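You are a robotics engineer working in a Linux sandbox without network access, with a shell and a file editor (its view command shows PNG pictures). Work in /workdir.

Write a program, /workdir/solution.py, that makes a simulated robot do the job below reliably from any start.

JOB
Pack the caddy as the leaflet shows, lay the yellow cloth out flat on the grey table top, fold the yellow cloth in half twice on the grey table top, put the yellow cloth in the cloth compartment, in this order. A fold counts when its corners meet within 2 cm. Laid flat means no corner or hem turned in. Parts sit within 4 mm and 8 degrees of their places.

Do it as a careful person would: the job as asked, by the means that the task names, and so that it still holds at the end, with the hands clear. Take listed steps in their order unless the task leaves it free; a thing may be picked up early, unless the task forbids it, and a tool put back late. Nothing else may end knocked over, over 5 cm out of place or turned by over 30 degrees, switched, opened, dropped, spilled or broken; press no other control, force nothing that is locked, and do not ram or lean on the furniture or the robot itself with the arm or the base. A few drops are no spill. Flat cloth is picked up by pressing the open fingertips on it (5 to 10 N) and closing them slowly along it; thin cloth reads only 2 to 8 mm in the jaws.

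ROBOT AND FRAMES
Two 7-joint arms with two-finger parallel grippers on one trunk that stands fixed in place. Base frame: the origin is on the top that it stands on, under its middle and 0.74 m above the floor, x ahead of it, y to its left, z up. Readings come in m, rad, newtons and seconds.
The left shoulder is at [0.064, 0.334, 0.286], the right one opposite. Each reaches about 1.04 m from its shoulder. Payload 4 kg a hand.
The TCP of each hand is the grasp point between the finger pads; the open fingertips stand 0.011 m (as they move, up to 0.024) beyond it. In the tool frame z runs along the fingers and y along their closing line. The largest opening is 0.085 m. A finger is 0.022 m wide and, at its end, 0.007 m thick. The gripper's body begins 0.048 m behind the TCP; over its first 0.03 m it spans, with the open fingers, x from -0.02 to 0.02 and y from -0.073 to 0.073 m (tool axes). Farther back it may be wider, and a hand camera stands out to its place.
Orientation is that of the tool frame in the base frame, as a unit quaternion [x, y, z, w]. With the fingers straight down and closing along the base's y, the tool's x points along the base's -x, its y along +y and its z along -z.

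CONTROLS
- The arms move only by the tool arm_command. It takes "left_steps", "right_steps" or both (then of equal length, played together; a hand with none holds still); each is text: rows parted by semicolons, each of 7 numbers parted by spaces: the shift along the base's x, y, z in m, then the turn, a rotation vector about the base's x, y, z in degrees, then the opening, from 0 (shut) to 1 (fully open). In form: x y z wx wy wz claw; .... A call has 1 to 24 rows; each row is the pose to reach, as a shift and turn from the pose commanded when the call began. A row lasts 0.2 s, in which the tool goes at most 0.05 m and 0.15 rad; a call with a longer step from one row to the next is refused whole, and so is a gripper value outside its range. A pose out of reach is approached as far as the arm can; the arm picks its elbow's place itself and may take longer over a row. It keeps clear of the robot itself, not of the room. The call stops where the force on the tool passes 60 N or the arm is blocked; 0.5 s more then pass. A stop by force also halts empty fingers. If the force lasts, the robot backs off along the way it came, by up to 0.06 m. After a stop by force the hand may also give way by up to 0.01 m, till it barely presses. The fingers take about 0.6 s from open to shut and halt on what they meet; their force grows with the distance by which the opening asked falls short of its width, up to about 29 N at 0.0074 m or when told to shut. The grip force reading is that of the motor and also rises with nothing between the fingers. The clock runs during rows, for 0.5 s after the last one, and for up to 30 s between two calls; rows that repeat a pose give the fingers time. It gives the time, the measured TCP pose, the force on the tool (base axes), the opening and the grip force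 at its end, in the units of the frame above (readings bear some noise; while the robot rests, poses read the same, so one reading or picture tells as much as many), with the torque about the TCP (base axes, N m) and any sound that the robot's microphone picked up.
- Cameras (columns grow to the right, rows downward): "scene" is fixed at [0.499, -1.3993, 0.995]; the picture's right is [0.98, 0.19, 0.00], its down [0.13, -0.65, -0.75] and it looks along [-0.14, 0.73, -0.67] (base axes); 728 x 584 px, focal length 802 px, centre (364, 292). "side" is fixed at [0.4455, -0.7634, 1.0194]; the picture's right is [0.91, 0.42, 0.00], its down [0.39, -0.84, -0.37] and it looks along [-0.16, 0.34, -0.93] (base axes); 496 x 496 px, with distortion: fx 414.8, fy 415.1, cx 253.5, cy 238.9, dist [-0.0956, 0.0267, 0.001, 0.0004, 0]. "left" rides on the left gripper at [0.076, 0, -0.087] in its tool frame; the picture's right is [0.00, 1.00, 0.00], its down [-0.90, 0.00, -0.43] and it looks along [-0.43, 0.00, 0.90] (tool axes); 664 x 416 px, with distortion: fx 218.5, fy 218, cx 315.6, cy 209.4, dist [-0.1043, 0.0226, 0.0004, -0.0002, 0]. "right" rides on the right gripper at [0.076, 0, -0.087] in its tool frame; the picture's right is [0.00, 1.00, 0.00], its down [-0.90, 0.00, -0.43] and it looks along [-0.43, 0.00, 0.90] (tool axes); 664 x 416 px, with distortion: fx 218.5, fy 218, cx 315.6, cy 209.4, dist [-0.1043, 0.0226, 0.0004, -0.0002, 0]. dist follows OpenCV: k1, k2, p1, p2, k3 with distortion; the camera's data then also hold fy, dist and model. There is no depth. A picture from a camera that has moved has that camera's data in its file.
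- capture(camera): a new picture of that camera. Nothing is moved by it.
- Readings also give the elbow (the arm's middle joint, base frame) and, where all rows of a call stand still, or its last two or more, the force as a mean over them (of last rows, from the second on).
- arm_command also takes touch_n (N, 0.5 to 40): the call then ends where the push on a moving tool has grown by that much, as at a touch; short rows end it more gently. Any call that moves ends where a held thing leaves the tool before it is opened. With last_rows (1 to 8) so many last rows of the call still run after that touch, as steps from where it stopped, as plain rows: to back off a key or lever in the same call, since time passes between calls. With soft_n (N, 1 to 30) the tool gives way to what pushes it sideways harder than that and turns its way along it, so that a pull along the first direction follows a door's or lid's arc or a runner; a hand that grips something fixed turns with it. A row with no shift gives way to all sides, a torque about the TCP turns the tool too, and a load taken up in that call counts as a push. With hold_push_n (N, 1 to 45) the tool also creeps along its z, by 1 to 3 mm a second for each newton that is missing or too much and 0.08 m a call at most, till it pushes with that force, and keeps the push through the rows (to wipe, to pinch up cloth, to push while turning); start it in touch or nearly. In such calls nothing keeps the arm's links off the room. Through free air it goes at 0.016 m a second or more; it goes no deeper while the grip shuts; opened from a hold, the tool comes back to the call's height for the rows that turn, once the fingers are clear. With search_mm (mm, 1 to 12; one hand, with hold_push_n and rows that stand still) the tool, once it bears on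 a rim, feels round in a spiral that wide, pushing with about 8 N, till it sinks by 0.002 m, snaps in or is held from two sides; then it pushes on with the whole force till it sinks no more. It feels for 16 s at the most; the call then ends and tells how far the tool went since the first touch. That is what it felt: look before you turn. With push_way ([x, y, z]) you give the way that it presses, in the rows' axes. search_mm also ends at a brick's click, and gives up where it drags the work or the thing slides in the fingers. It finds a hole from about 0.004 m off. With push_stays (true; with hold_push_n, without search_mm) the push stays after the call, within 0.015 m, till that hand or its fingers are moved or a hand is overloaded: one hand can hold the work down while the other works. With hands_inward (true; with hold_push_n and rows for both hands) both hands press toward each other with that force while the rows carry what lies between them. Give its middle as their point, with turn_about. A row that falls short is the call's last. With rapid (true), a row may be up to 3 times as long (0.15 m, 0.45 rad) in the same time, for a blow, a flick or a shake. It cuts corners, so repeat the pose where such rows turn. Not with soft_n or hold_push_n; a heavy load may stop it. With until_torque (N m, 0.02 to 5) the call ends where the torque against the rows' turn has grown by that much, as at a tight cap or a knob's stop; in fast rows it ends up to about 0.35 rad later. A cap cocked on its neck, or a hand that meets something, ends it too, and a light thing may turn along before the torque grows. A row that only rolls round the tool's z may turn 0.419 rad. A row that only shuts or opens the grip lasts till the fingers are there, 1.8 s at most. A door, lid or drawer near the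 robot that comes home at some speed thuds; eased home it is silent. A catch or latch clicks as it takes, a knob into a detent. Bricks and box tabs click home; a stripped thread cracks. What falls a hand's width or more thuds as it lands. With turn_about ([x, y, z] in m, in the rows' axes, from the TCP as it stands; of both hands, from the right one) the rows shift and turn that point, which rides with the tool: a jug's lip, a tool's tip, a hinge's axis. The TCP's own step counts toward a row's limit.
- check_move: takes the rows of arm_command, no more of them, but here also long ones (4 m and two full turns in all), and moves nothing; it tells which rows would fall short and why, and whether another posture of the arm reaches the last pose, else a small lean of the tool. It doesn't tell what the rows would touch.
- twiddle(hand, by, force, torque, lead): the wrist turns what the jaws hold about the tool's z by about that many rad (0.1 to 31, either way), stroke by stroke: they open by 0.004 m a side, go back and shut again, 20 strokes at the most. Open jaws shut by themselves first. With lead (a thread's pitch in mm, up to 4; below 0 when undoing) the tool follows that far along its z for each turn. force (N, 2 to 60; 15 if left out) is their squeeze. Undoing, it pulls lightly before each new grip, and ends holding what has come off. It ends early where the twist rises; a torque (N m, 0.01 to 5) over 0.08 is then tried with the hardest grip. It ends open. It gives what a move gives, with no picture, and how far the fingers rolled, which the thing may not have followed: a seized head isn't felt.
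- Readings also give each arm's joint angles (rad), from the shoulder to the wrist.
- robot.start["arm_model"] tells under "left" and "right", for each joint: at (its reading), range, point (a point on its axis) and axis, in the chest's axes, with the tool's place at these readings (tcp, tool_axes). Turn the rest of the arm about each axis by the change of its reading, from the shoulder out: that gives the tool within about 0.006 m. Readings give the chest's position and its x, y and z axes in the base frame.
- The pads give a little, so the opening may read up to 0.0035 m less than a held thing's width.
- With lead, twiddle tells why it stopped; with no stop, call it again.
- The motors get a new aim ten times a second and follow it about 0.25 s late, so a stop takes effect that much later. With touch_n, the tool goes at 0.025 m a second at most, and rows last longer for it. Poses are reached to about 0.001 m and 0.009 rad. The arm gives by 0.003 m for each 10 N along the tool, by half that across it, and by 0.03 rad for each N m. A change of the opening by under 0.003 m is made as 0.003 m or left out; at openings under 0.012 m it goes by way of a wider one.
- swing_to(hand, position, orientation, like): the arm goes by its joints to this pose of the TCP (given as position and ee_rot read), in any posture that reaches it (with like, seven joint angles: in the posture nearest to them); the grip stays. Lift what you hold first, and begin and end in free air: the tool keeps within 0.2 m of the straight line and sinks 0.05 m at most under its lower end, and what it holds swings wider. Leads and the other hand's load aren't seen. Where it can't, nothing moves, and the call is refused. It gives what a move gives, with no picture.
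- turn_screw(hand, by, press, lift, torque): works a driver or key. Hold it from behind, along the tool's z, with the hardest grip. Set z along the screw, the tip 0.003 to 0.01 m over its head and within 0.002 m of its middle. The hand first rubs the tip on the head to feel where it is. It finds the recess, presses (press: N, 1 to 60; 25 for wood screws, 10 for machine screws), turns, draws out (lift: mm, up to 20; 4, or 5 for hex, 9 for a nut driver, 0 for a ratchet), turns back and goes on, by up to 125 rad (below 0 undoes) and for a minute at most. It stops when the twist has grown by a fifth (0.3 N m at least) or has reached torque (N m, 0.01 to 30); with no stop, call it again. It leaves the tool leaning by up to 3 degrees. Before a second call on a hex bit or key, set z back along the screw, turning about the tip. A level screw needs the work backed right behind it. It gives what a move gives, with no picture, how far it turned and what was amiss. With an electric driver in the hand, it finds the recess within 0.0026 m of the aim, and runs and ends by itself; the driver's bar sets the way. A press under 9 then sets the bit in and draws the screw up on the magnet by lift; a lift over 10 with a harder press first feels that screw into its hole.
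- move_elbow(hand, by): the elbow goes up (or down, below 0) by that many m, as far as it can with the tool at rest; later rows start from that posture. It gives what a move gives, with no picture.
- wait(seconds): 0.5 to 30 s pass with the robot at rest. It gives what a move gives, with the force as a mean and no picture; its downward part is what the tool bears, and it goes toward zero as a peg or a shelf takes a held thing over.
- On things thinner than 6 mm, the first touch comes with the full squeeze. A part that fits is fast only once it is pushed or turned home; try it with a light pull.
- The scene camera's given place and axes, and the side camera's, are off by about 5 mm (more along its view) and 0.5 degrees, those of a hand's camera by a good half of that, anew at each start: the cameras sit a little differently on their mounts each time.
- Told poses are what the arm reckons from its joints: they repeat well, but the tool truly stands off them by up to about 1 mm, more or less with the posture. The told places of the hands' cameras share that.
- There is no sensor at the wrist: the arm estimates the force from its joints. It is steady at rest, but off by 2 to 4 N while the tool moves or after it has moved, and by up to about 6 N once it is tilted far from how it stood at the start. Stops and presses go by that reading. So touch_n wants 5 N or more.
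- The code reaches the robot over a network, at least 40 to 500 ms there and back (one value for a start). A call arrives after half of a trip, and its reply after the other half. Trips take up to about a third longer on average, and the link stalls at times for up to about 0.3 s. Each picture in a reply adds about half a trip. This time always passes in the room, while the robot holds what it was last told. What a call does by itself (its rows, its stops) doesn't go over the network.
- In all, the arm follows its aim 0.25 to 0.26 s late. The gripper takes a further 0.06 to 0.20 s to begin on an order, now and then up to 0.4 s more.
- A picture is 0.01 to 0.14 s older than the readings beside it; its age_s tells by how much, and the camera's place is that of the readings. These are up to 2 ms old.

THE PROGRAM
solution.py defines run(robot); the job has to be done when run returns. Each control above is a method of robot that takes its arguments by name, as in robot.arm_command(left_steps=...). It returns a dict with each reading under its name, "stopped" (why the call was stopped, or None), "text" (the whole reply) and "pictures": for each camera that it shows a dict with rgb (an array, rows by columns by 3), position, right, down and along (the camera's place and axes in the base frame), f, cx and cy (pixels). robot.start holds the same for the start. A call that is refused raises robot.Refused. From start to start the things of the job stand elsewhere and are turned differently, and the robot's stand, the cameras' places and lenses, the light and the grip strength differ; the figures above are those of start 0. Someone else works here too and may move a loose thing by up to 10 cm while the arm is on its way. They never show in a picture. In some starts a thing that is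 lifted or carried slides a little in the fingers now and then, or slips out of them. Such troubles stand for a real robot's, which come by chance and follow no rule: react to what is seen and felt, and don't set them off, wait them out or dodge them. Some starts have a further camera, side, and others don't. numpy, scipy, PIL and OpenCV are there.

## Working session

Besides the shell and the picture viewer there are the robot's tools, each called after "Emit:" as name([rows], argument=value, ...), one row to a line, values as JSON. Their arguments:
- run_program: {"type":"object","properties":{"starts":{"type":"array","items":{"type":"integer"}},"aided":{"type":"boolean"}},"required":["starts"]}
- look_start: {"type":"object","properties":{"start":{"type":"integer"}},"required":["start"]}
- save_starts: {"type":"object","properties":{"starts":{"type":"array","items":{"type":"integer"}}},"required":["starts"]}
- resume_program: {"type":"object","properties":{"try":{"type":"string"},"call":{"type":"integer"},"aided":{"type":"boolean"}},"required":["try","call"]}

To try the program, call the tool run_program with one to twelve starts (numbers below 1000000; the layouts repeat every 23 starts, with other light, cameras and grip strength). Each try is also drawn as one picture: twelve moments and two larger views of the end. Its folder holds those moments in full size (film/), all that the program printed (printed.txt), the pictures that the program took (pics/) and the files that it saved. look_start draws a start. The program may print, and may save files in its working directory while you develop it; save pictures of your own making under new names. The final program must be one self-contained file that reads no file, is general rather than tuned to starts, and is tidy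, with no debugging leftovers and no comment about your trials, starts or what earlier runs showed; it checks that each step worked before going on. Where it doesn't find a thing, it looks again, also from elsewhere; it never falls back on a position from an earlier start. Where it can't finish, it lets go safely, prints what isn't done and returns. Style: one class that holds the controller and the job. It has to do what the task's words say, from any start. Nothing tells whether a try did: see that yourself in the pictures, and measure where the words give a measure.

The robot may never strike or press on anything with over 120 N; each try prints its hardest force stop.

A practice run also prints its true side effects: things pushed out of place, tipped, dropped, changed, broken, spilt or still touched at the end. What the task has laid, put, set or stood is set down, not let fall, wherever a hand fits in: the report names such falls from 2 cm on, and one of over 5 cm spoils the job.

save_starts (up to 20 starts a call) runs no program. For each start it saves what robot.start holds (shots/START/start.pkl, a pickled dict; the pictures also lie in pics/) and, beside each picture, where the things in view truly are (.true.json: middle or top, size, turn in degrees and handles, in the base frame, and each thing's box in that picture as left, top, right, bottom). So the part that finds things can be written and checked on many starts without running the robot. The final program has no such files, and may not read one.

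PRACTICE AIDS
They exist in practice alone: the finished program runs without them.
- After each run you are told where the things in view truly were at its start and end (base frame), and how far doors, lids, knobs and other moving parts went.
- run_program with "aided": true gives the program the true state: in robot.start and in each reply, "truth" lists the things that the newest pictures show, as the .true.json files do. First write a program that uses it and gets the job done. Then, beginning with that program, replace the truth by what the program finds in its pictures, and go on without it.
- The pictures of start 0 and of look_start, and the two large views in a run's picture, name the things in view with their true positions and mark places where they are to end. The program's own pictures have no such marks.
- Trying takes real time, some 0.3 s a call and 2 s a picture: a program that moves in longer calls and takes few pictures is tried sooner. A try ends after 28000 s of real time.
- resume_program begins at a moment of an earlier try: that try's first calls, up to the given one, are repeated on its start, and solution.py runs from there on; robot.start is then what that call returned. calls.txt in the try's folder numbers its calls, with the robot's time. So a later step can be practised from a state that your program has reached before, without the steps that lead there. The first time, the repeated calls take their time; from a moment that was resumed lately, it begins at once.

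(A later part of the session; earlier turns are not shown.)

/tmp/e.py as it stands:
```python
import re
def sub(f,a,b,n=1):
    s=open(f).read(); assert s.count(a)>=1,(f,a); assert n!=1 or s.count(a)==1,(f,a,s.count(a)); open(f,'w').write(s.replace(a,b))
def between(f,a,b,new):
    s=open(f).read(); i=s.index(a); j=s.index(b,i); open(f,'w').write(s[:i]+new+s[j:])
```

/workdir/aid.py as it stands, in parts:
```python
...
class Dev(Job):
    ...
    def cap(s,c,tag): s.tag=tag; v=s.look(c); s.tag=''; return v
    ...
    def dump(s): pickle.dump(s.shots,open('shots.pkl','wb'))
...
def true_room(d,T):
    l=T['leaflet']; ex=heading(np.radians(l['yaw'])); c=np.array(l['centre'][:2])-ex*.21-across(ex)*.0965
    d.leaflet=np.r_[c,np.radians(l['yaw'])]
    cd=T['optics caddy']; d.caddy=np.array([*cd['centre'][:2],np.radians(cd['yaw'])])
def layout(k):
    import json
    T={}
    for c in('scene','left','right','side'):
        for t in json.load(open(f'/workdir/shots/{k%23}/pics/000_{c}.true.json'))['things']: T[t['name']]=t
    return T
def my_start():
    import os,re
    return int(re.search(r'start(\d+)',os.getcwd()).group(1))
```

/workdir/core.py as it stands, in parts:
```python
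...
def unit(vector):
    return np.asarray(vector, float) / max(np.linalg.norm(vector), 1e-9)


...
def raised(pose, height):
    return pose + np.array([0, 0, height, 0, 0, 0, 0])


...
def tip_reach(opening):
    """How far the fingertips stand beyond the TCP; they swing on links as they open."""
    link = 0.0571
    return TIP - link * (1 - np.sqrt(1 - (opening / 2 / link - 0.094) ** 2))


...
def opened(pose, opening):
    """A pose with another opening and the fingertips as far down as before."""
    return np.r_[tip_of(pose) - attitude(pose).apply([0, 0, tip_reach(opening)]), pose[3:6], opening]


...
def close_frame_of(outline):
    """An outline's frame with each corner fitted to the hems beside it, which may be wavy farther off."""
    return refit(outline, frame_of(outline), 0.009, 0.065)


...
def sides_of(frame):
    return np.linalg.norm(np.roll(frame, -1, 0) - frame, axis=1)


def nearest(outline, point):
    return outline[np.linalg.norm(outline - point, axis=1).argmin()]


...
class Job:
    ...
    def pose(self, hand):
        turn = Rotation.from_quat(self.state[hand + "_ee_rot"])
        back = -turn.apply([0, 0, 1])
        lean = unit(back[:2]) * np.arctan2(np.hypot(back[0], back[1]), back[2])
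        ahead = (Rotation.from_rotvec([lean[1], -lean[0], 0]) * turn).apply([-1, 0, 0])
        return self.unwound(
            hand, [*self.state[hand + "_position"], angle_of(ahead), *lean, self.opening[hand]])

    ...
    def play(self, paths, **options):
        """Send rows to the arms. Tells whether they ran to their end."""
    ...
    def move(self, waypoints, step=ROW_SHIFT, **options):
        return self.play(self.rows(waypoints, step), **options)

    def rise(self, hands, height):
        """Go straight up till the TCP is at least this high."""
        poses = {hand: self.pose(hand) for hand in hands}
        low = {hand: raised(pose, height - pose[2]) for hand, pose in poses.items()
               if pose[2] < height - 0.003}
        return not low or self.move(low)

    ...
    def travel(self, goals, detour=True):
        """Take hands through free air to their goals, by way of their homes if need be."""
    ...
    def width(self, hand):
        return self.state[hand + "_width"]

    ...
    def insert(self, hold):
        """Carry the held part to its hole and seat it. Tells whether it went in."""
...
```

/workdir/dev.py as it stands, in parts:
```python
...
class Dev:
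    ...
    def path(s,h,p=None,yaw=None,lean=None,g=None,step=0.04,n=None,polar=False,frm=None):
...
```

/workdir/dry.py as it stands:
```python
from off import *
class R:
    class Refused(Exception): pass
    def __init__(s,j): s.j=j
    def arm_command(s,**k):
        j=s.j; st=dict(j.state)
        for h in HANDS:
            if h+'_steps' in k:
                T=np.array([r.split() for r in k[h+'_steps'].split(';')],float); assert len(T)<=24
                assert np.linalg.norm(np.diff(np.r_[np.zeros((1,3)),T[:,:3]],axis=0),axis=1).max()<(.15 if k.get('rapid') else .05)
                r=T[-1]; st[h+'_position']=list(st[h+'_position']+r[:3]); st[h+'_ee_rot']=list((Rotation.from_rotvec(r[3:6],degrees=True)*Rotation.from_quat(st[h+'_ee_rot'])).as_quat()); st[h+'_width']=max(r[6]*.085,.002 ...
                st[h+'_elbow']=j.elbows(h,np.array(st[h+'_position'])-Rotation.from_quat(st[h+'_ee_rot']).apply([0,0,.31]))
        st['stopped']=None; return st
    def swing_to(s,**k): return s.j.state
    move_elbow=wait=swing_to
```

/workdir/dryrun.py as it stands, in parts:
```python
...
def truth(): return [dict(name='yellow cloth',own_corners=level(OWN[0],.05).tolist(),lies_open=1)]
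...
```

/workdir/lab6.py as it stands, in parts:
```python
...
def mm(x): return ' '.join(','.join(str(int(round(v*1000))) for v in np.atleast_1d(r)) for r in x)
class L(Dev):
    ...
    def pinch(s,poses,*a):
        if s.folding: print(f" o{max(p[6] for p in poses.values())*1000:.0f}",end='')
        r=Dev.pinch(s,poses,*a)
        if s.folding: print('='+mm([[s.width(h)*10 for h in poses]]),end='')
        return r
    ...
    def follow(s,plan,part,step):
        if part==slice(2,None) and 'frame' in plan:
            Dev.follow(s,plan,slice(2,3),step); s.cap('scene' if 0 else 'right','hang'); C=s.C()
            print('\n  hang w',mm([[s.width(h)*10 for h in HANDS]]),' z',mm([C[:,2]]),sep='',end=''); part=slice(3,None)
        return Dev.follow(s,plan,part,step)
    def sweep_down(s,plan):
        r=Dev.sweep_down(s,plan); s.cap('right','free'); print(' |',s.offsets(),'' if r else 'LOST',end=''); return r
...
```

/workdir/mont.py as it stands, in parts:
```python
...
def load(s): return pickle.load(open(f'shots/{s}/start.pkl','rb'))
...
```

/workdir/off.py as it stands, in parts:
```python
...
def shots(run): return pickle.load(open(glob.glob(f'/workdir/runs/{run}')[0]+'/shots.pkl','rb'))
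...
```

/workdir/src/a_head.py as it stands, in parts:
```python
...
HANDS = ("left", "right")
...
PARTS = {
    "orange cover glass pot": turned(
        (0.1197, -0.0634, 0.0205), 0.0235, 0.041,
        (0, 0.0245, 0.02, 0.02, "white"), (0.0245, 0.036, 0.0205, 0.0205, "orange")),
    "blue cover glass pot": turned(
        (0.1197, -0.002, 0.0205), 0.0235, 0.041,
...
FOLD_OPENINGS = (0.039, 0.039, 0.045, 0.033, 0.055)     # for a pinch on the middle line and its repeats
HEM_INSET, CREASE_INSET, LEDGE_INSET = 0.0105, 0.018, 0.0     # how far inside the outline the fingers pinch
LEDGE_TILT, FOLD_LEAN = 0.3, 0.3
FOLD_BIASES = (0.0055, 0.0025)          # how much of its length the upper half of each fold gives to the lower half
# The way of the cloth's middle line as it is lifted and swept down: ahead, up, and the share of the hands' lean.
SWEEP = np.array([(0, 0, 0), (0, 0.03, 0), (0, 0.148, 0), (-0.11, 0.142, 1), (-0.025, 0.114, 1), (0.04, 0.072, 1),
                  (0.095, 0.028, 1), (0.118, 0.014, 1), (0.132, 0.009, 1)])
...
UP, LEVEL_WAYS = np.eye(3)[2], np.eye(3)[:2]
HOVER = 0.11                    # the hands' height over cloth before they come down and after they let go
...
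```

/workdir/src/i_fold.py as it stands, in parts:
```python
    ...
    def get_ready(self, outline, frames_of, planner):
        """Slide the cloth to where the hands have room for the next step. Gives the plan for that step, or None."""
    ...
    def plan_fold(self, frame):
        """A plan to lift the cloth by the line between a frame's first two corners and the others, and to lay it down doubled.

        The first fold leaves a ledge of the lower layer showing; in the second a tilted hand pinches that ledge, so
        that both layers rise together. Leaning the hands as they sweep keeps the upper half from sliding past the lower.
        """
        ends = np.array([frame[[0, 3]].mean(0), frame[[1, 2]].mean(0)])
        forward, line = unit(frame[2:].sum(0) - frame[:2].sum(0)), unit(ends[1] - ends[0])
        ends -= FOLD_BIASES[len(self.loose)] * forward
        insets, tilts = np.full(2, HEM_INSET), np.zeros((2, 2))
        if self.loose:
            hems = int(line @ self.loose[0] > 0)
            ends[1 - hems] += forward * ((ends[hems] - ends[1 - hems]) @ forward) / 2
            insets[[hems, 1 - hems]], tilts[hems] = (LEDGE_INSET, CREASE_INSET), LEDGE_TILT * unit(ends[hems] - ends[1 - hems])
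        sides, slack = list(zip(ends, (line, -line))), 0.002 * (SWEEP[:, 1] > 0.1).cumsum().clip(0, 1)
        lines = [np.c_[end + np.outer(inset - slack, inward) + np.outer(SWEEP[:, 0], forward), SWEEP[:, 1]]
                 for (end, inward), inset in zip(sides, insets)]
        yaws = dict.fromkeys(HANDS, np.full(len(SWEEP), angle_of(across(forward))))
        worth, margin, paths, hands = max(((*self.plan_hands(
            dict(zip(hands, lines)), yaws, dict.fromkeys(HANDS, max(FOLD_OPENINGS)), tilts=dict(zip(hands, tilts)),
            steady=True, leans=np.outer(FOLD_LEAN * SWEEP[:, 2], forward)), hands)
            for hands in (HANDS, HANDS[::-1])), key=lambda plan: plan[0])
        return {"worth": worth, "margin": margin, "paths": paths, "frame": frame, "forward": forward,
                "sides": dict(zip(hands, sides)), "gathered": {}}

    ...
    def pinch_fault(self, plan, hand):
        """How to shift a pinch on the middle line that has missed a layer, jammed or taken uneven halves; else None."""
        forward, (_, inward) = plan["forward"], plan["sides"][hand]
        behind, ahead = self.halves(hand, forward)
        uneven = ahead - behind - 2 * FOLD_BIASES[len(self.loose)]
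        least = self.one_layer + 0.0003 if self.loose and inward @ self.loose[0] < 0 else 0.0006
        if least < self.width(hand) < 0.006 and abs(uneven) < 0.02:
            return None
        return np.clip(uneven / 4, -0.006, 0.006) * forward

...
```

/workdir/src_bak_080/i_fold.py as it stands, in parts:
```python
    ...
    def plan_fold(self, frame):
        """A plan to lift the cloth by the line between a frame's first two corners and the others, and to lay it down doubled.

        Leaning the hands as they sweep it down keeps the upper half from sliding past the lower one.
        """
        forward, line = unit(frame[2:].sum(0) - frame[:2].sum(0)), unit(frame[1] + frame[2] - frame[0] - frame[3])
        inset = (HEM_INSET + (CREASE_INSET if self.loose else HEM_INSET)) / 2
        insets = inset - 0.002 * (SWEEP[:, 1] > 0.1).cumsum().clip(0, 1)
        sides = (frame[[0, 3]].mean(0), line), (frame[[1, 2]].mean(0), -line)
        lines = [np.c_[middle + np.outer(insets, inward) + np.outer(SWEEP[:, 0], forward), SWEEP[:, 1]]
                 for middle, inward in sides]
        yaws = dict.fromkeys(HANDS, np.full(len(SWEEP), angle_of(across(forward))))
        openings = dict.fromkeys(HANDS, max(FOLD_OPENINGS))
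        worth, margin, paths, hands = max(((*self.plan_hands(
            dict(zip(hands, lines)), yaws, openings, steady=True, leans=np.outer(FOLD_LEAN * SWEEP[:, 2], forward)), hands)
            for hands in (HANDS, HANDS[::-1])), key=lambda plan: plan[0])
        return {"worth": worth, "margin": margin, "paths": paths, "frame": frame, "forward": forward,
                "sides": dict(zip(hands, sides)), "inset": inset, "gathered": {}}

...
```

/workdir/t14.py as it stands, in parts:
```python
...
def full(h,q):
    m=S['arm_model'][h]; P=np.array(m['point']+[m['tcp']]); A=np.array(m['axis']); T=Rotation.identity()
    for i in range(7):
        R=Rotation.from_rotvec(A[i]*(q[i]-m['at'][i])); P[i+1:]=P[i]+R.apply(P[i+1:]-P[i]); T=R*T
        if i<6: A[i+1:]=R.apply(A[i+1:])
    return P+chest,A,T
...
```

```bash
cd /workdir; cp -r src src_bak_081; cp src_bak_080/g_cloth.py src/g_cloth.py
cat > /tmp/ed.py <<'EOF'
exec(open('/tmp/e.py').read())
f='src/i_fold.py'
sub(f,'''        The first fold leaves a ledge of the lower layer showing; in the second a tilted hand pinches that ledge, so
        that both layers rise together. Leaning the hands as they sweep keeps the upper half from sliding past the lower.
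''','''        Leaning the hands as they sweep it down keeps the upper half from sliding past the lower one.
''')
sub(f,'''        ends -= FOLD_BIASES[len(self.loose)] * forward
        insets, tilts = np.full(2, HEM_INSET), np.zeros((2, 2))
''','''        insets = np.full(2, HEM_INSET)
''')
sub(f,'''            insets[[hems, 1 - hems]], tilts[hems] = (LEDGE_INSET, CREASE_INSET), LEDGE_TILT * unit(ends[hems] - ends[1 - hems])
''','''            insets[:] = LAYERS_INSET
''')
sub(f,'''max(FOLD_OPENINGS)), tilts=dict(zip(hands, tilts)),
            steady''','''max(FOLD_OPENINGS)),
            steady''')
sub(f,"uneven = ahead - behind - 2 * FOLD_BIASES[len(self.loose)]","uneven = ahead - behind")
f='src/a_head.py'
sub(f,'''HEM_INSET, CREASE_INSET, LEDGE_INSET = 0.0105, 0.018, 0.0     # how far inside the outline the fingers pinch
LEDGE_TILT, FOLD_LEAN = 0.3, 0.3
FOLD_BIASES = (0.0055, 0.0025)          # how much of its length the upper half of each fold gives to the lower half
''','''HEM_INSET, LAYERS_INSET = 0.0105, 0.018     # how far inside the outline the fingers pinch one layer, and two
FOLD_LEAN = 0.3
''')
EOF
python3 /tmp/ed.py; python3 build.py
cat > lab8.py <<'EOF'
"""second fold: crease side first"""
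from lab6 import *
import lab6,os
class N(L):
    def setup(s,base,call):
        T=layout(my_start()); true_room(s,T)
        S=[x for x in pickle.load(open(f'/workdir/runs/{base}/shots.pkl','rb')) if x['n']<=call]
        s.mount['right']=[x['mount'] for x in S if x['cam']=='right'][-1]
        s.parts={n:(np.r_[T[n]['centre'][:2],0],UP) for n in PARTS}
        x=[x for x in S if 'outline' in x][-1]; s.cloth=x['outline']; s.truth.update({a['name']:a for a in x['truth']})
        fr=close_frame_of(s.cloth); k=sides_of(fr).argmin(); w=unit(fr[(k+1)%4]-fr[k]); s.loose=[w*np.sign((s.C()[:,:2].mean(0)-fr.mean(0))@w)]
        s.one_layer=.0019
    def st(s,tag,pics=1):
        for h in [s.oh,s.ch][:pics]: s.cap(h,tag)
        C=s.C()[s.o]; d=C[:,:2]-s.ref
        print(f"\n {tag:6} w{s.width(s.ch)*1e4:.0f},{s.width(s.oh)*1e4:.0f} f",mm([d@s.f]),'out',mm([d@s.loose[0]]),'z',mm([C[:,2]]),end='')
    def ready(s,o):
        plan=s.plan=s.get_ready(o,s.hems_of,s.plan_fold); P=plan['paths']; s.f=f=plan['forward']
        s.oh=max(HANDS,key=lambda h:P[h][0][:2]@s.loose[0]); s.ch,=set(HANDS)-{s.oh}
        for hand,(end,inward) in plan['sides'].items(): P[hand][:,:2]+=np.clip((nearest(s.cloth,end)-end)@inward,-.01,.01)*inward
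        s.ref=plan['sides'][s.oh][0]; C=s.C(); ahead=(C[:,:2]-s.ref)@f>0; s.near=list(np.where(~ahead)[0])
        if not hasattr(s,'low'): s.low=np.array([C[i,2]<=C[ahead==ahead[i],2].min() for i in range(4)]) if s.LOW is None else np.array(s.LOW)
        s.o=np.lexsort((ahead,~s.low)); plan['gathered']=dict.fromkeys(HANDS,FOLD_OPENINGS[0])
        print(f"\nm{plan['margin']*1000:.0f} open {s.oh} p",*[f"{np.hypot(*P[h][0][4:6]):.1f}" for h in HANDS],s.o,end=''); s.st('start',0)
        return plan,P
    LOW=None
    def squeeze(s,h,pose,force=8):
        core.PINCH_PUSH=force; Dev.pinch(s,{h:pose},{h:np.zeros(2)},HANDS); core.PINCH_PUSH=8
    def finish(s,plan):
        s.follow(plan,slice(1,2),.02); s.st('low')
        s.sweep_down(plan); s.loose.append(-s.f)
def first(s,o,oc=.039,oo=.032,H=(.02,.035),end=True):
    plan,P=s.ready(o)
    s.rise(HANDS,HOVER); s.travel({h:raised(opened(P[h][0],{s.ch:oc,s.oh:oo}[h]),HOVER-P[h][0][2]) for h in HANDS})
    s.squeeze(s.ch,opened(P[s.ch][0],oc)); s.st('crease')
    for z in H: s.move({s.ch:raised(P[s.ch][1],z-SWEEP[1,1])},.02); s.st(f'up{z*1000:.0f}')
    s.squeeze(s.oh,opened(P[s.oh][0],oo)); s.st('open')
    s.finish(plan)
def go(robot,base,call,f,**k):
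    d=N(robot)
    try: d.setup(base,call); f(d,d.cloth,**k)
    except Exception: traceback.print_exc()
    print(f" end {d.state['time']:.0f}s"); d.dump()
EOF
cat > solution.py <<'EOF'
import sys; sys.path.insert(0,"/workdir")
from lab8 import *
def run(robot): go(robot,'080_start78',130,first)
EOF
cat dryrun.py | head -70 | cut -c1-200; python3 - <<'EOF'
import pickle,numpy as np
S=pickle.load(open('/workdir/runs/080_start78/shots.pkl','rb'))
for x in S:
    if 105<=x['n']<=131: print(x['n'],x['tag'],[a['own_corners'] for a in x['truth'] if a['name']=='yellow cloth'])
EOF
```

```text
"""dry run of solution.py: kinematic robot, synthetic cloth frame. usage: dryrun.py start [yaw x y]"""
import os,sys,copy
from ca import *
import dry,aid,solution
from aid import true_room
st=int(sys.argv[1]); A=list(map(float,sys.argv[2:]))+[0,.22,0][len(sys.argv)-2:]
S0=shots('041_start1')[6]
FR=[placed(np.r_[A[1],A[2],np.radians(A[0])],np.array([(1,1),(-1,1),(-1,-1),(1,-1)])*.1405)]; OWN=[FR[0].copy()]
def truth(): return [dict(name='yellow cloth',own_corners=level(OWN[0],.05).tolist(),lies_open=1)]
class Rob(dry.R):
    start=Fake(st).start
    def capture(s,camera): return {'pictures':{camera:S0['pic']},'truth':truth()}
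    def arm_command(s,**k):
        r=dry.R.arm_command(s,**k); r.pop('truth',None); return r
rob=Rob(None)
def survey(d): true_room(d,layout(st)); d.packed=list(PARTS); d.cloth=np.array([[.15,-.18]]); d.rise(HANDS,.36); d.go_home()
def see(d,*a,**k):
    d.rise(HANDS,HOVER); d.go_home(); v=d.look(); d.cloth=evenly(FR[0],.002); return d.cloth,v
J=core.Job; _s,_t,_l=J.slide,J.sweep_down,J.let_go
def slide(d,fr,sh,*a):
    c=d.cloth; _s(d,fr,sh,*a)
    if c is d.cloth: return print(' NOSLIDE',end='')
    m=FR[0].mean(0); FR[0]=moved(FR[0],sh); OWN[0]=placed(np.r_[m,0]+sh,OWN[0]-m)
def turn_over(d,plan):
    r=_t(d,plan); f=plan['forward']; m=FR[0].mean(0)
    for X,k in((FR,1),(OWN,2)): X[0]=X[0]-k*np.outer(np.maximum((X[0]-m)@f,0),f)+.13*f
    return r
def let_go(d,hands,opening=.03,slides=None):
    _l(d,hands,opening,slides)
    if opening==.046: FR[0]=placed(d.caddy,BAY_MIDDLE+.017+np.array([(1,1),(-1,1),(-1,-1),(1,-1)])*.071); OWN[0]=np.tile(FR[0][np.argmax(FR[0]@np.sum(d.loose,0))],(4,1))
_h=J.halves; TR=[0]
def halves(d,h,f):
    _h(d,h,f); TR[0]+=1
    return (.1,.14) if os.environ.get('RETRY') and TR[0]%4==1 else (.1,.11)
_w=J.width
J.width=lambda d,h:_w(d,h)+(.001 if d.loose else 0)
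J.slide,J.sweep_down,J.let_go,J.halves=slide,turn_over,let_go,halves
if os.environ.get('SHEAR'): FR[0][:2]+=(.014,0); FR[0][1]+=(0,-.01); OWN[0]=FR[0].copy()
_p=J.pull_taut
def pull_taut(d,o,p):
    r=_p(d,o,p)
    if len(p)>1 or p and not r: FR[0]=square_near(FR[0]); OWN[0]=FR[0].copy()
    return r
J.pull_taut=pull_taut
def air(d,*a,**k): raise core.Unfinished('AIR')
J.air=air if not os.environ.get("AIR") else J.air
if os.environ.get('HOOK'): exec(open(os.environ['HOOK']).read())
_i=aid.Dev.__init__
def init(d,r): _i(d,r); rob.j=d
aid.Dev.__init__=init
J.survey=survey; J.see_cloth=see; J.pack=lambda *a,**k:True
os.makedirs(f'/tmp/dry_start{st}',exist_ok=True); os.chdir(f'/tmp/dry_start{st}'); solution.run(rob)
105 S7 [[[0.37, 0.043, 0.001], [0.116, 0.07, 0.003], [0.074, -0.202, 0.003], [0.357, -0.232, 0.001]]]
112 low [[[0.384, 0.02, 0.002], [0.103, 0.051, 0.003], [0.075, -0.183, 0.004], [0.358, -0.213, 0.001]]]
113 low [[[0.384, 0.02, 0.002], [0.103, 0.051, 0.003], [0.075, -0.183, 0.004], [0.358, -0.213, 0.001]]]
115 hang [[[0.37, -0.086, 0.02], [0.095, -0.062, 0.017], [0.089, -0.07, 0.019], [0.369, -0.103, 0.019]]]
126 free [[[0.373, -0.103, 0.001], [0.09, -0.074, 0.003], [0.087, -0.074, 0.005], [0.369, -0.105, 0.002]]]
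130 S8 [[[0.373, -0.103, 0.001], [0.09, -0.074, 0.003], [0.087, -0.074, 0.005], [0.369, -0.105, 0.002]]]
```

```bash
cd /workdir; timeout 200 python3 dryrun.py 78 -10 .25 .02
```

```text
m4 open right p 0.1 0.2 [1 0 2 3]
 start  w863,863 f -138,147,-141,143 out -4,-1,-4,1 z 3,1,5,2
 crease w30,330 f -120,160,-138,142 out -264,-240,16,40 z 50,50,50,50
 up20   w30,330 f -120,160,-138,142 out -264,-240,16,40 z 50,50,50,50
 up35   w30,330 f -120,160,-138,142 out -264,-240,16,40 z 50,50,50,50
 open   w30,30 f -120,160,-138,142 out -264,-240,16,40 z 50,50,50,50
 low    w30,30 f -120,160,-138,142 out -264,-240,16,40 z 50,50,50,50
  hang w30,30 z50,50,50,50 | -18,-18,0 18,18,0  end 0s
```

Emit:
resume_program(try="080_start78", call=130, aided=true)

```text
start 78: the program ran to its end; ended at 372 s after 24 calls; force stops 0; side effects: none; picture: runs/082_start78/film.png
truly, at the start (base frame, m): optics caddy middle [0.518, -0.438, 0.014], turned -48.0 degrees; air blower middle [0.532, -0.684, 0.049], turned 76.0 degrees; lens cleaner bottle middle [0.212, -0.45, 0.044], turned -111.0 degrees; swab tube middle [0.479, -0.723, 0.04], turned 127.0 degrees; lens brush middle [0.271, -0.471, 0.037], turned 41.0 degrees; magnifying loupe middle [0.207, -0.537, 0.022], turned -85.0 degrees; blue cover glass pot middle [0.465, -0.636, 0.018], turned -145.0 degrees; orange cover glass pot middle [0.396, -0.555, 0.018], turned -142.0 degrees; yellow cloth middle [0.143, -0.167, 0.019], its own corners [[0.059, -0.178, 0.001], [0.142, -0.197, 0.001], [0.278, -0.154, 0.001], [0.154, -0.221, 0.001]], 21% lying open; grey table top top [0.354, -0.212, 0.0], turned -45.0 degrees; cloth compartment top [0.477, -0.392, 0.006], turned -48.0 degrees; leaflet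 middle [0.646, -0.212, 0.133], turned -51.0 degrees
truly, at the end (base frame, m): optics caddy middle [0.518, -0.438, 0.014], turned -48.0 degrees; air blower middle [0.532, -0.684, 0.049], turned 76.0 degrees; lens cleaner bottle middle [0.212, -0.45, 0.044], turned -111.0 degrees; swab tube middle [0.479, -0.723, 0.04], turned 127.0 degrees; lens brush middle [0.271, -0.471, 0.037], turned 41.0 degrees; magnifying loupe middle [0.207, -0.537, 0.022], turned -85.0 degrees; blue cover glass pot middle [0.465, -0.636, 0.018], turned -145.0 degrees; orange cover glass pot middle [0.396, -0.555, 0.018], turned -142.0 degrees; yellow cloth middle [0.305, -0.028, 0.005], its own corners [[0.225, -0.079, 0.001], [0.226, -0.083, 0.005], [0.231, -0.089, 0.005], [0.243, -0.089, 0.001]], 26% lying open; grey table top top [0.354, -0.212, 0.0], turned -45.0 degrees; cloth compartment top [0.477, -0.392, 0.006], turned -48.0 degrees; leaflet middle [0.646, -0.212, 0.133], turned -51.0 degrees

m4 open right p 0.1 0.2 [1 0 2 3]
 start  w275,853 f -138,147,-141,143 out -4,-1,-4,1 z 3,1,5,2
 crease w24,313 f -138,141,-142,139 out -20,-13,-22,-11 z 3,1,5,2
 up20   w24,313 f -138,138,-141,134 out -20,-17,-21,-16 z 3,1,6,2
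 up35   w24,313 f -135,135,-137,132 out -22,-20,-22,-18 z 4,1,6,2
 open   w24,24 f -128,125,-129,123 out -16,-10,-16,-10 z 2,1,3,2
 low    w24,24 f -120,124,-120,121 out -12,-10,-12,-9 z 3,1,5,1
  hang w24,24 z11,17,23,29 | -1,4,-4 12,-1,-4  end 372s
```

```bash
cd /workdir; cat t30.py; cat > t42.py <<'EOF'
import sys,pickle,numpy as np,cv2
from core import *
S=pickle.load(open(f'runs/{sys.argv[1]}/shots.pkl','rb')); T=[]
sel=sys.argv[3].split(',') if len(sys.argv)>3 else None
for i,x in enumerate(S):
    if sel and x['tag'] not in sel and str(i) not in sel: continue
    im=np.ascontiguousarray(x['pic']['rgb'][...,::-1]); im=cv2.resize(im,(664,416)) if im.shape[1]!=664 else im
    cv2.putText(im,f"{i} {x['tag']} {x['cam']}",(5,18),0,.6,(0,0,255),2); T.append(im)
c=int(sys.argv[2]); T+=[T[0]*0]*(-len(T)%c)
cv2.imwrite('v/a.png',np.vstack([np.hstack(T[i:i+c]) for i in range(0,len(T),c)]))
EOF
python3 t42.py 082_start78 3
```

```text
"""t30.py cols size run/start:tag,tag ... : rectified top views of the cloth"""
import sys,pickle,cv2,numpy as np
from core import *
cols,size=int(sys.argv[1]),int(sys.argv[2]); T=[]
def proj(p,P):
    P=P-p['position']; z=P@p['along']; x=(P@p['right'])/z; y=(P@p['down'])/z
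    k1,k2,p1,p2,k3=p.get('dist',[0]*5); r=x*x+y*y; g=1+k1*r+k2*r*r
    return p['cx']+p['f']*x*g,p['cy']+p.get('fy',p['f'])*y*g
for a in sys.argv[3:]:
    r,tags=a.split(':'); S=pickle.load(open('runs/'+r.replace('/','_start')+'/shots.pkl','rb'))
    for t in tags.split(','):
        s=[s for s in S if s['tag']==t][-1]; c=[t for t in s['truth'] if t['name']=='yellow cloth'][0]; C=np.array(c['own_corners'])
        m=np.array(c['centre'][:2]); e=C[1,:2]-C[0,:2]; e=unit(e); u=np.linspace(-.17,.17,size)
        G=m+u[None,:,None]*e-u[:,None,None]*across(e); U,V=proj(s['pic'],level(G,.002))
        im=cv2.remap(np.ascontiguousarray(s['pic']['rgb']),U.astype(np.float32),V.astype(np.float32),cv2.INTER_CUBIC)
        for k,q in enumerate(C):
            x=int(((q[:2]-m)@e+.17)/.34*size); y=int((.17-(q[:2]-m)@across(e))/.34*size); cv2.circle(im,(x,y),2,(255,0,0),-1); cv2.putText(im,f'{q[2]*1000:.0f}',(x+3,y+12 if y<size/2 else y-5),0,.4,(0,0,255),1)
        cv2.putText(im,r+' '+t,(3,12),0,.42,(255,0,0),1); T.append(im)
while len(T)%cols: T.append(T[0]*0)
cv2.imwrite('v/a.png',np.vstack([np.hstack(T[i:i+cols]) for i in range(0,len(T),cols)])[...,::-1])
```

View /workdir/v/a.png

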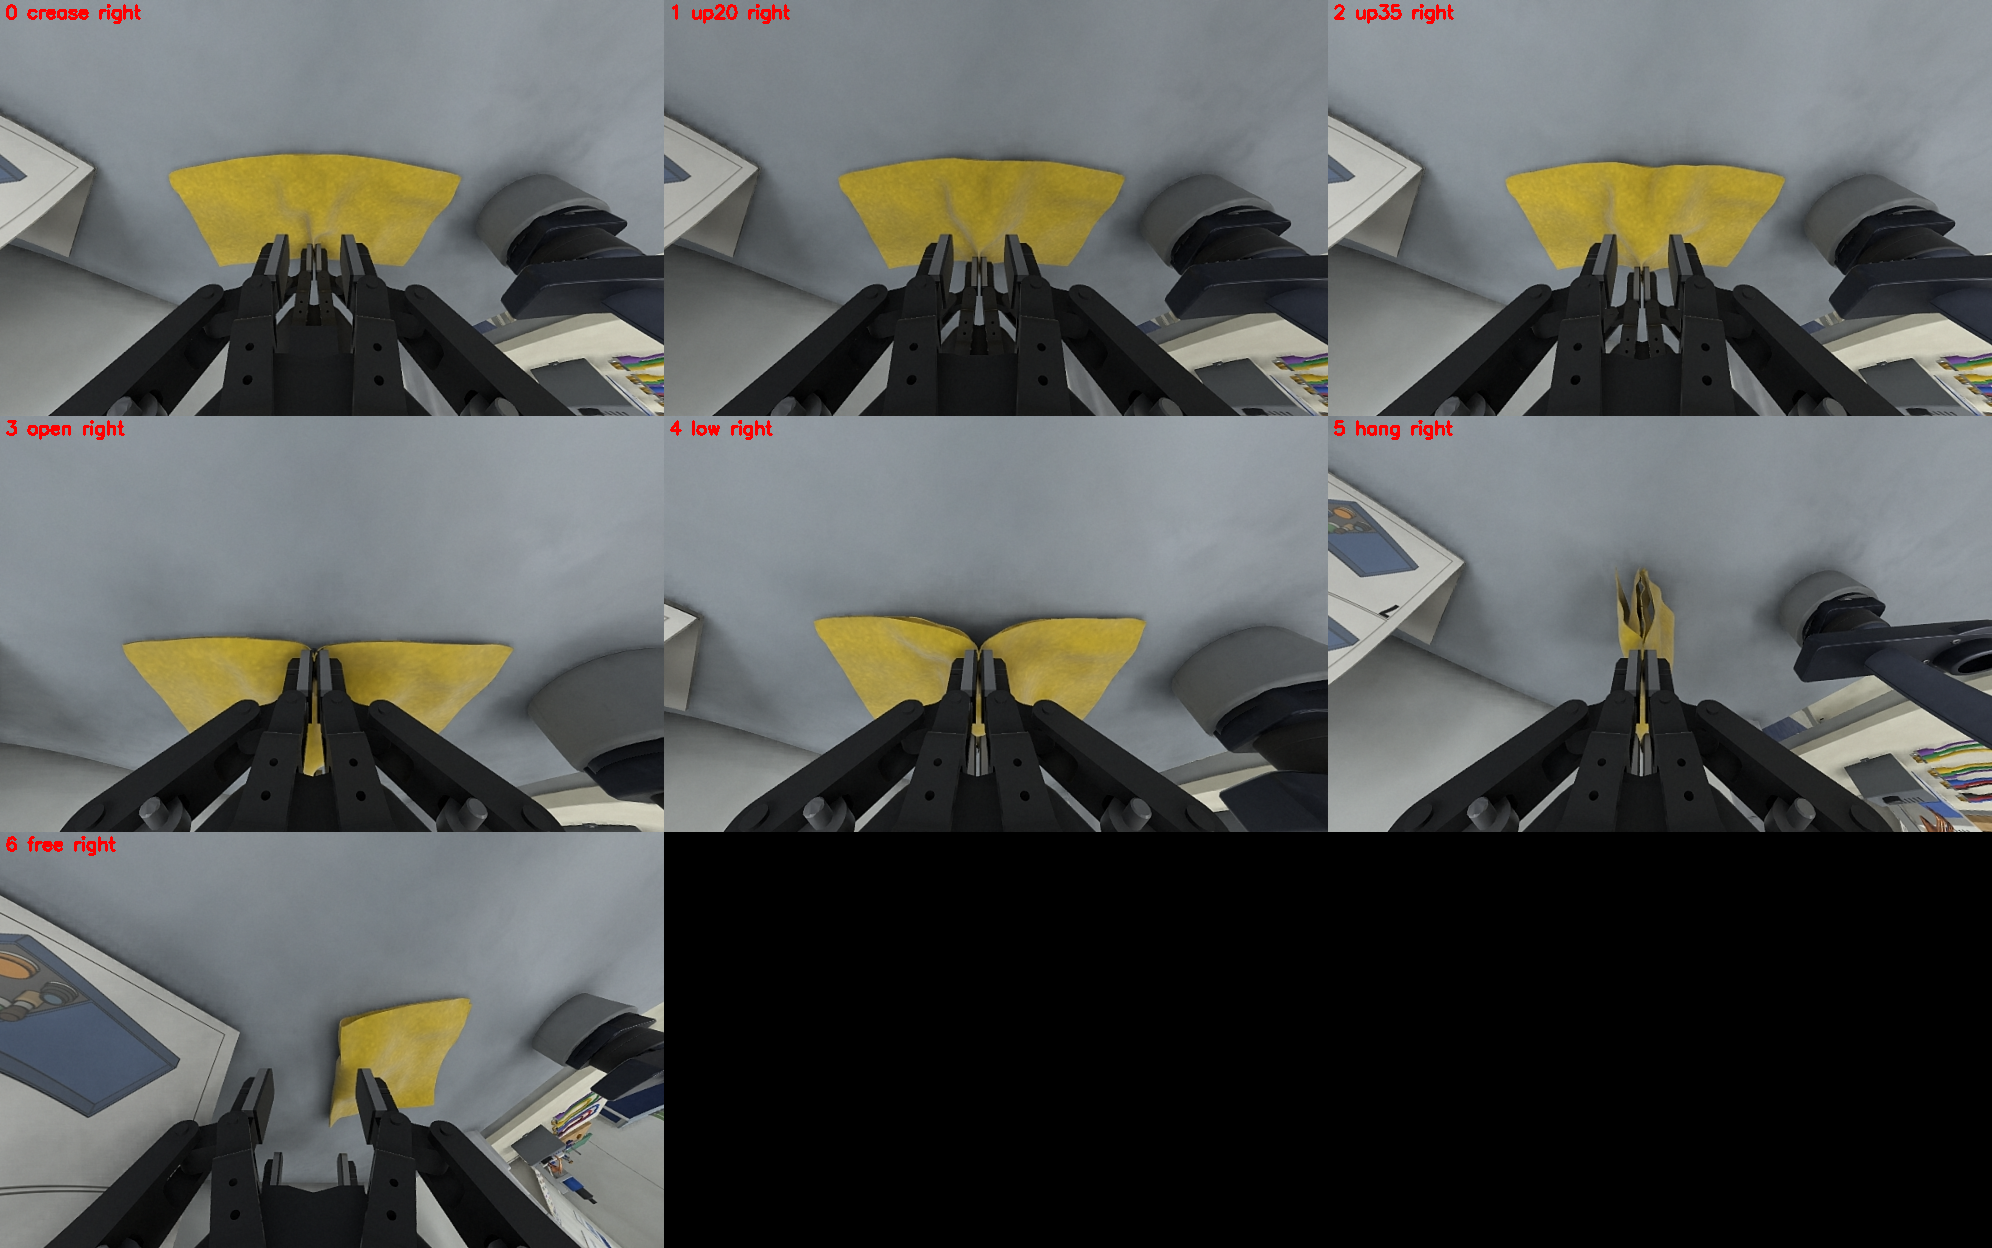

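```bash
cd /workdir; cat >> lab8.py <<'EOF'
def close(s,poses,force,rate=.0036):
    s.move({h:[raised(p,.015),raised(p,.004)] for h,p in poses.items()},.03)
    s.play({h:[s.pose(h)]*2 for h in poses},hold_push_n=force)
    count=int((min(p[6] for p in poses.values())-.008)/rate); paths={}
    for h,p in poses.items():
        ops=np.r_[np.linspace(p[6],.008,count+1)[1:],0,0]; paths[h]=np.tile(s.pose(h),(len(ops),1))
        paths[h][:,2]+=tip_reach(ops)-tip_reach(p[6]); paths[h][:,6]=ops
    s.play(paths,hold_push_n=force)
    s.play({h:[raised(s.pose(h),.004)]*2 for h in poses})
def undo(s,hands,opening,force):
    sh=np.r_[0,np.linspace(0,1,1+int(opening/.0065))]; paths={}
    for h in hands:
        paths[h]=np.tile(s.pose(h),(len(sh),1)); paths[h][:,6]=sh*opening; paths[h][:,2]+=tip_reach(sh*opening)-tip_reach(0)
    s.play(paths,hold_push_n=force)
    s.move({h:raised(s.pose(h),.02) for h in hands})
def probes(s,o,specs):
    plan,P=s.ready(o); h=s.oh; inward=plan['sides'][h][1]
    s.rise(HANDS,HOVER); s.travel({k:raised(P[k][0],HOVER-P[k][0][2]) for k in HANDS})
    for i,op,F,*more in specs:
        p=opened(P[h][0],op/1000); p[:2]+=(i/1000-LAYERS_INSET)*inward
        close(s,{h:p},F,*more); s.st(f'i{i}o{op}F{F}'); undo(s,[h],op/1000,F); s.st('      back')
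EOF
cat > solution.py <<'EOF'
import sys; sys.path.insert(0,"/workdir")
from lab8 import *
def run(robot): go(robot,'080_start78',130,probes,specs=[(18,39,8),(18,39,16),(26,39,8),(11,39,16),(18,33,16),(18,45,8),(18,39,4),(26,39,16)])
EOF
timeout 200 python3 dryrun.py 78 -10 .25 .02 | tail -2
```

```text
 i26o39F16 w560,30 f -120,160,-138,142 out -264,-240,16,40 z 50,50,50,50
       back w560,400 f -120,160,-138,142 out -264,-240,16,40 z 50,50,50,50 end 0s
```

Emit:
resume_program(try="080_start78", call=130, aided=true)

```text
start 78: the program ran to its end; ended at 469 s after 65 calls; force stops 0; side effects: none; picture: runs/083_start78/film.png
truly, at the start (base frame, m): optics caddy middle [0.518, -0.438, 0.014], turned -48.0 degrees; air blower middle [0.532, -0.684, 0.049], turned 76.0 degrees; lens cleaner bottle middle [0.212, -0.45, 0.044], turned -111.0 degrees; swab tube middle [0.479, -0.723, 0.04], turned 127.0 degrees; lens brush middle [0.271, -0.471, 0.037], turned 41.0 degrees; magnifying loupe middle [0.207, -0.537, 0.022], turned -85.0 degrees; blue cover glass pot middle [0.465, -0.636, 0.018], turned -145.0 degrees; orange cover glass pot middle [0.396, -0.555, 0.018], turned -142.0 degrees; yellow cloth middle [0.143, -0.167, 0.019], its own corners [[0.059, -0.178, 0.001], [0.142, -0.197, 0.001], [0.278, -0.154, 0.001], [0.154, -0.221, 0.001]], 21% lying open; grey table top top [0.354, -0.212, 0.0], turned -45.0 degrees; cloth compartment top [0.477, -0.392, 0.006], turned -48.0 degrees; leaflet middle [0.646, -0.212, 0.133], turned -51.0 degrees
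truly, at the end (base frame, m): optics caddy middle [0.518, -0.438, 0.014], turned -48.0 degrees; air blower middle [0.532, -0.684, 0.049], turned 76.0 degrees; lens cleaner bottle middle [0.212, -0.45, 0.044], turned -111.0 degrees; swab tube middle [0.479, -0.723, 0.04], turned 127.0 degrees; lens brush middle [0.271, -0.471, 0.037], turned 41.0 degrees; magnifying loupe middle [0.207, -0.537, 0.022], turned -85.0 degrees; blue cover glass pot middle [0.465, -0.636, 0.018], turned -145.0 degrees; orange cover glass pot middle [0.396, -0.555, 0.018], turned -142.0 degrees; yellow cloth middle [0.229, -0.05, 0.004], its own corners [[0.339, -0.134, 0.001], [0.107, -0.117, 0.004], [0.118, -0.123, 0.004], [0.329, -0.134, 0.002]], 46% lying open; grey table top top [0.354, -0.212, 0.0], turned -45.0 degrees; cloth compartment top [0.477, -0.392, 0.006], turned -48.0 degrees; leaflet middle [0.646, -0.212, 0.133], turned -51.0 degrees

m4 open right p 0.1 0.2 [1 0 2 3]
 start  w275,853 f -138,147,-141,143 out -4,-1,-4,1 z 3,1,5,2
 i18o39F8 w556,32 f -123,126,-125,123 out 10,18,10,19 z 1,1,3,2
       back w556,389 f -135,130,-138,128 out 4,16,3,17 z 2,1,4,2
 i18o39F16 w556,27 f -120,121,-123,116 out 13,24,13,25 z 2,1,4,1
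       back w556,392 f -136,128,-140,124 out 5,21,3,22 z 2,1,4,1
 i26o39F8 w556,19 f -115,118,-114,110 out 27,26,27,28 z 4,1,5,1
       back w556,392 f -128,134,-130,130 out 19,15,18,17 z 3,1,4,2
 i11o39F16 w556,41 f -108,122,-109,116 out 28,22,28,23 z 3,1,4,2
       back w556,392 f -124,137,-125,132 out 20,14,20,15 z 3,1,4,2
 i18o33F16 w556,27 f -107,111,-107,108 out 32,33,32,32 z 3,1,4,2
       back w556,327 f -122,125,-122,123 out 26,26,26,25 z 3,1,5,2
 i18o45F8 w556,24 f -105,104,-89,97 out 35,37,44,38 z 6,1,3,1
       back w556,451 f -119,122,-109,115 out 30,32,35,32 z 4,1,4,2
 i18o39F4 w556,24 f -104,107,-88,92 out 40,38,46,39 z 6,1,7,1
       back w556,389 f -122,119,-110,108 out 30,32,36,34 z 4,1,4,1
 i26o39F16 w556,27 f -93,103,-81,92 out 42,37,46,38 z 5,1,3,1
       back w556,367 f -116,116,-105,106 out 37,33,42,34 z 4,1,4,2 end 468s
```

```bash
cd /workdir; for n in 082 083; do d=runs/${n}_start78; stat -c '%y %n' $d/solution.py $d/printed.txt $d/film.png| cut -c12-19,36-; grep -o 'rt=[0-9]*' $d/log.txt | cut -c4- | python3 -c "import sys; x=list(map(int,sys.stdin)); print(sum(x),x[:30])"; done; ls -l --time-style=full-iso runs/083_start78/pics | head -4 | cut -c30-
```

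```text
05:40:07 runs/082_start78/solution.py
05:56:55 runs/082_start78/printed.txt
00:00:00 runs/082_start78/film.png
357 [9, 9, 2, 3, 5, 22, 6, 6, 4, 6, 6, 9, 85, 9, 10, 10, 27, 27, 37, 37, 14, 14]
06:01:03 runs/083_start78/solution.py
06:14:46 runs/083_start78/printed.txt
00:00:00 runs/083_start78/film.png
803 [24, 24, 7, 11, 103, 14, 30, 9, 5, 10, 52, 20, 32, 4, 3, 5, 16, 4, 10, 2, 2, 3, 27, 4, 24, 3, 2, 3, 41, 9]

80 1970-01-01 00:00:00.000000000 +0000 164_right.json
63 1970-01-01 00:00:00.000000000 +0000 164_right.png
75 1970-01-01 00:00:00.000000000 +0000 171_right.json
```

```bash
cd /workdir; sed -n 132,178p src/b_geom.py; cat t41.py | cut -c1-220; cat build.py
```

```text
def refit(outline, frame, band, reach):
    """Move a frame's corners to where an outline's sides meet, as they run within a band and a reach of each corner."""
    corners = []
    for index, corner in enumerate(frame):
        normals, offsets = [], []
        for other in frame[[index - 1, index - 3]]:
            way = unit(other - corner)
            along, aside = (outline - corner) @ way, (outline - corner) @ across(way)
            near = (np.abs(aside) < band) & (along > 0.014) & (along < reach) & ((other - outline) @ way > 0.014)
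            slope, offset = np.polyfit(along[near], aside[near], 1) if near.sum() > 15 else (0, 0)
            normals.append(across(way) - slope * way)
            offsets.append(offset)
        corners.append(corner + np.linalg.lstsq(normals, offsets, rcond=None)[0])
    return np.array(corners)


def frame_of(outline):
    """The four points, anticlockwise, in which the straight parts of a nearly rectangular outline's sides meet."""
    frame = cv2.boxPoints(cv2.minAreaRect(1000 * outline.astype(np.float32))) / 1000.0
    frame = frame[::1 if cv2.contourArea(frame, True) > 0 else -1].astype(float)
    for band in (0.02, 0.008, 0.005):
        frame = refit(outline, frame, band, np.inf)
    return frame


def close_frame_of(outline):
    """An outline's frame with each corner fitted to the hems beside it, which may be wavy farther off."""
    return refit(outline, frame_of(outline), 0.009, 0.065)


def square_near(frame):
    """The corners of a square of the cloth's size that lie nearest to a frame's."""
    middle, quarters = frame.mean(0), np.arange(4) * np.pi / 2
    yaw = angle_of(heading(angle_of((frame - middle).T) - quarters).sum(1))
    return middle + heading(yaw + quarters).T * SEEN_SIDE / np.sqrt(2)


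def sides_of(frame):
    return np.linalg.norm(np.roll(frame, -1, 0) - frame, axis=1)


def nearest(outline, point):
    return outline[np.linalg.norm(outline - point, axis=1).argmin()]


"""corner measures against truth on near-flat and twice-folded sightings"""
import glob,pickle,sys
from core import *
J=Job.__new__(Job); R=[]; Q=[]
for p in sorted(glob.glob('runs/0[78][0189]_start*/shots.pkl')):
    if p[5:8] not in('078','079','080','081'): continue
    for s in pickle.load(open(p,'rb')):
        o=s.get('outline'); t=[t for t in s['truth'] or [] if t['name']=='yellow cloth']
        if o is None or not t: continue
        C=np.array(t[0]['own_corners']); a=area_of(o)/.285**2
        if a>.93 and J.flaws(o) and J.flaws(o)[0].depth<.016:
            fr=close_frame_of(o); sq=square_near(frame_of(o))
            for k in range(4):
                c=C[np.linalg.norm(C[:,:2]-fr[k],axis=1).argmin()]; w=unit(fr[k]-fr.mean(0)); q=sq[np.linalg.norm(sq-fr[k],axis=1).argmin()]
                R.append((-cv2.pointPolygonTest(o.astype(np.float32),tuple(q),True),np.linalg.norm(nearest(o,fr[k])-fr[k]),(q-c[:2])@w+.003,(fr[k]-c[:2])@w,c[2]))
        mx=np.linalg.norm(C[:,None,:2]-C[:,:2],axis=2).max()
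        if .22<a<.31 and mx<.06 and area_of(o)>.8*area_of(frame_of(o)):
            fr=frame_of(o); k=np.linalg.norm(fr-C[:,:2].mean(0),axis=1).argmin(); fr=np.roll(fr,-k,0); cf=close_frame_of(o); cf=np.roll(cf,-np.linalg.norm(cf-fr[0],axis=1).argmin(),0)
            d=[np.linalg.norm(nearest(o,c)-c) for c in fr]; hull=cv2.convexHull(o.astype(np.float32)); dent=max(cv2.pointPolygonTest(hull,tuple(map(float,x)),True) for x in o)
            Q.append((mx,p[5:16].replace('_start','/')+s['tag'],np.round(1000*sides_of(fr)),np.round(1000*sides_of(cf)),np.round(1000*np.array(d)),round(1000*dent,1),round(a*400),C[:,2].min()>.005))
R=np.array(R)*1000; pickle.dump(R,open('/tmp/R.pkl','wb'))
for name,col in(('square',0),('close',1)):
    print(name)
    for lo in range(0,16,1):
        m=(R[:,col]>=lo)&(R[:,col]<lo+1) if lo else R[:,col]<1
        if m.any(): print(lo,m.sum(),'inward',np.percentile(R[m,3],[10,50,90]).round(),'n>14:',(R[m,3]>14).sum(),'z',np.percentile(R[m,4],[50,90]).round())
for q in sorted(Q,key=lambda q:q[0]): print(round(q[0]*1000),*q[1:])
import glob,sys
src=''.join(open(f).read() for f in sorted(glob.glob('/workdir/src/*.py')))
open('/workdir/core.py','w').write(src)
if len(sys.argv)>1: open('/workdir/solution.py','w').write(src)
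```

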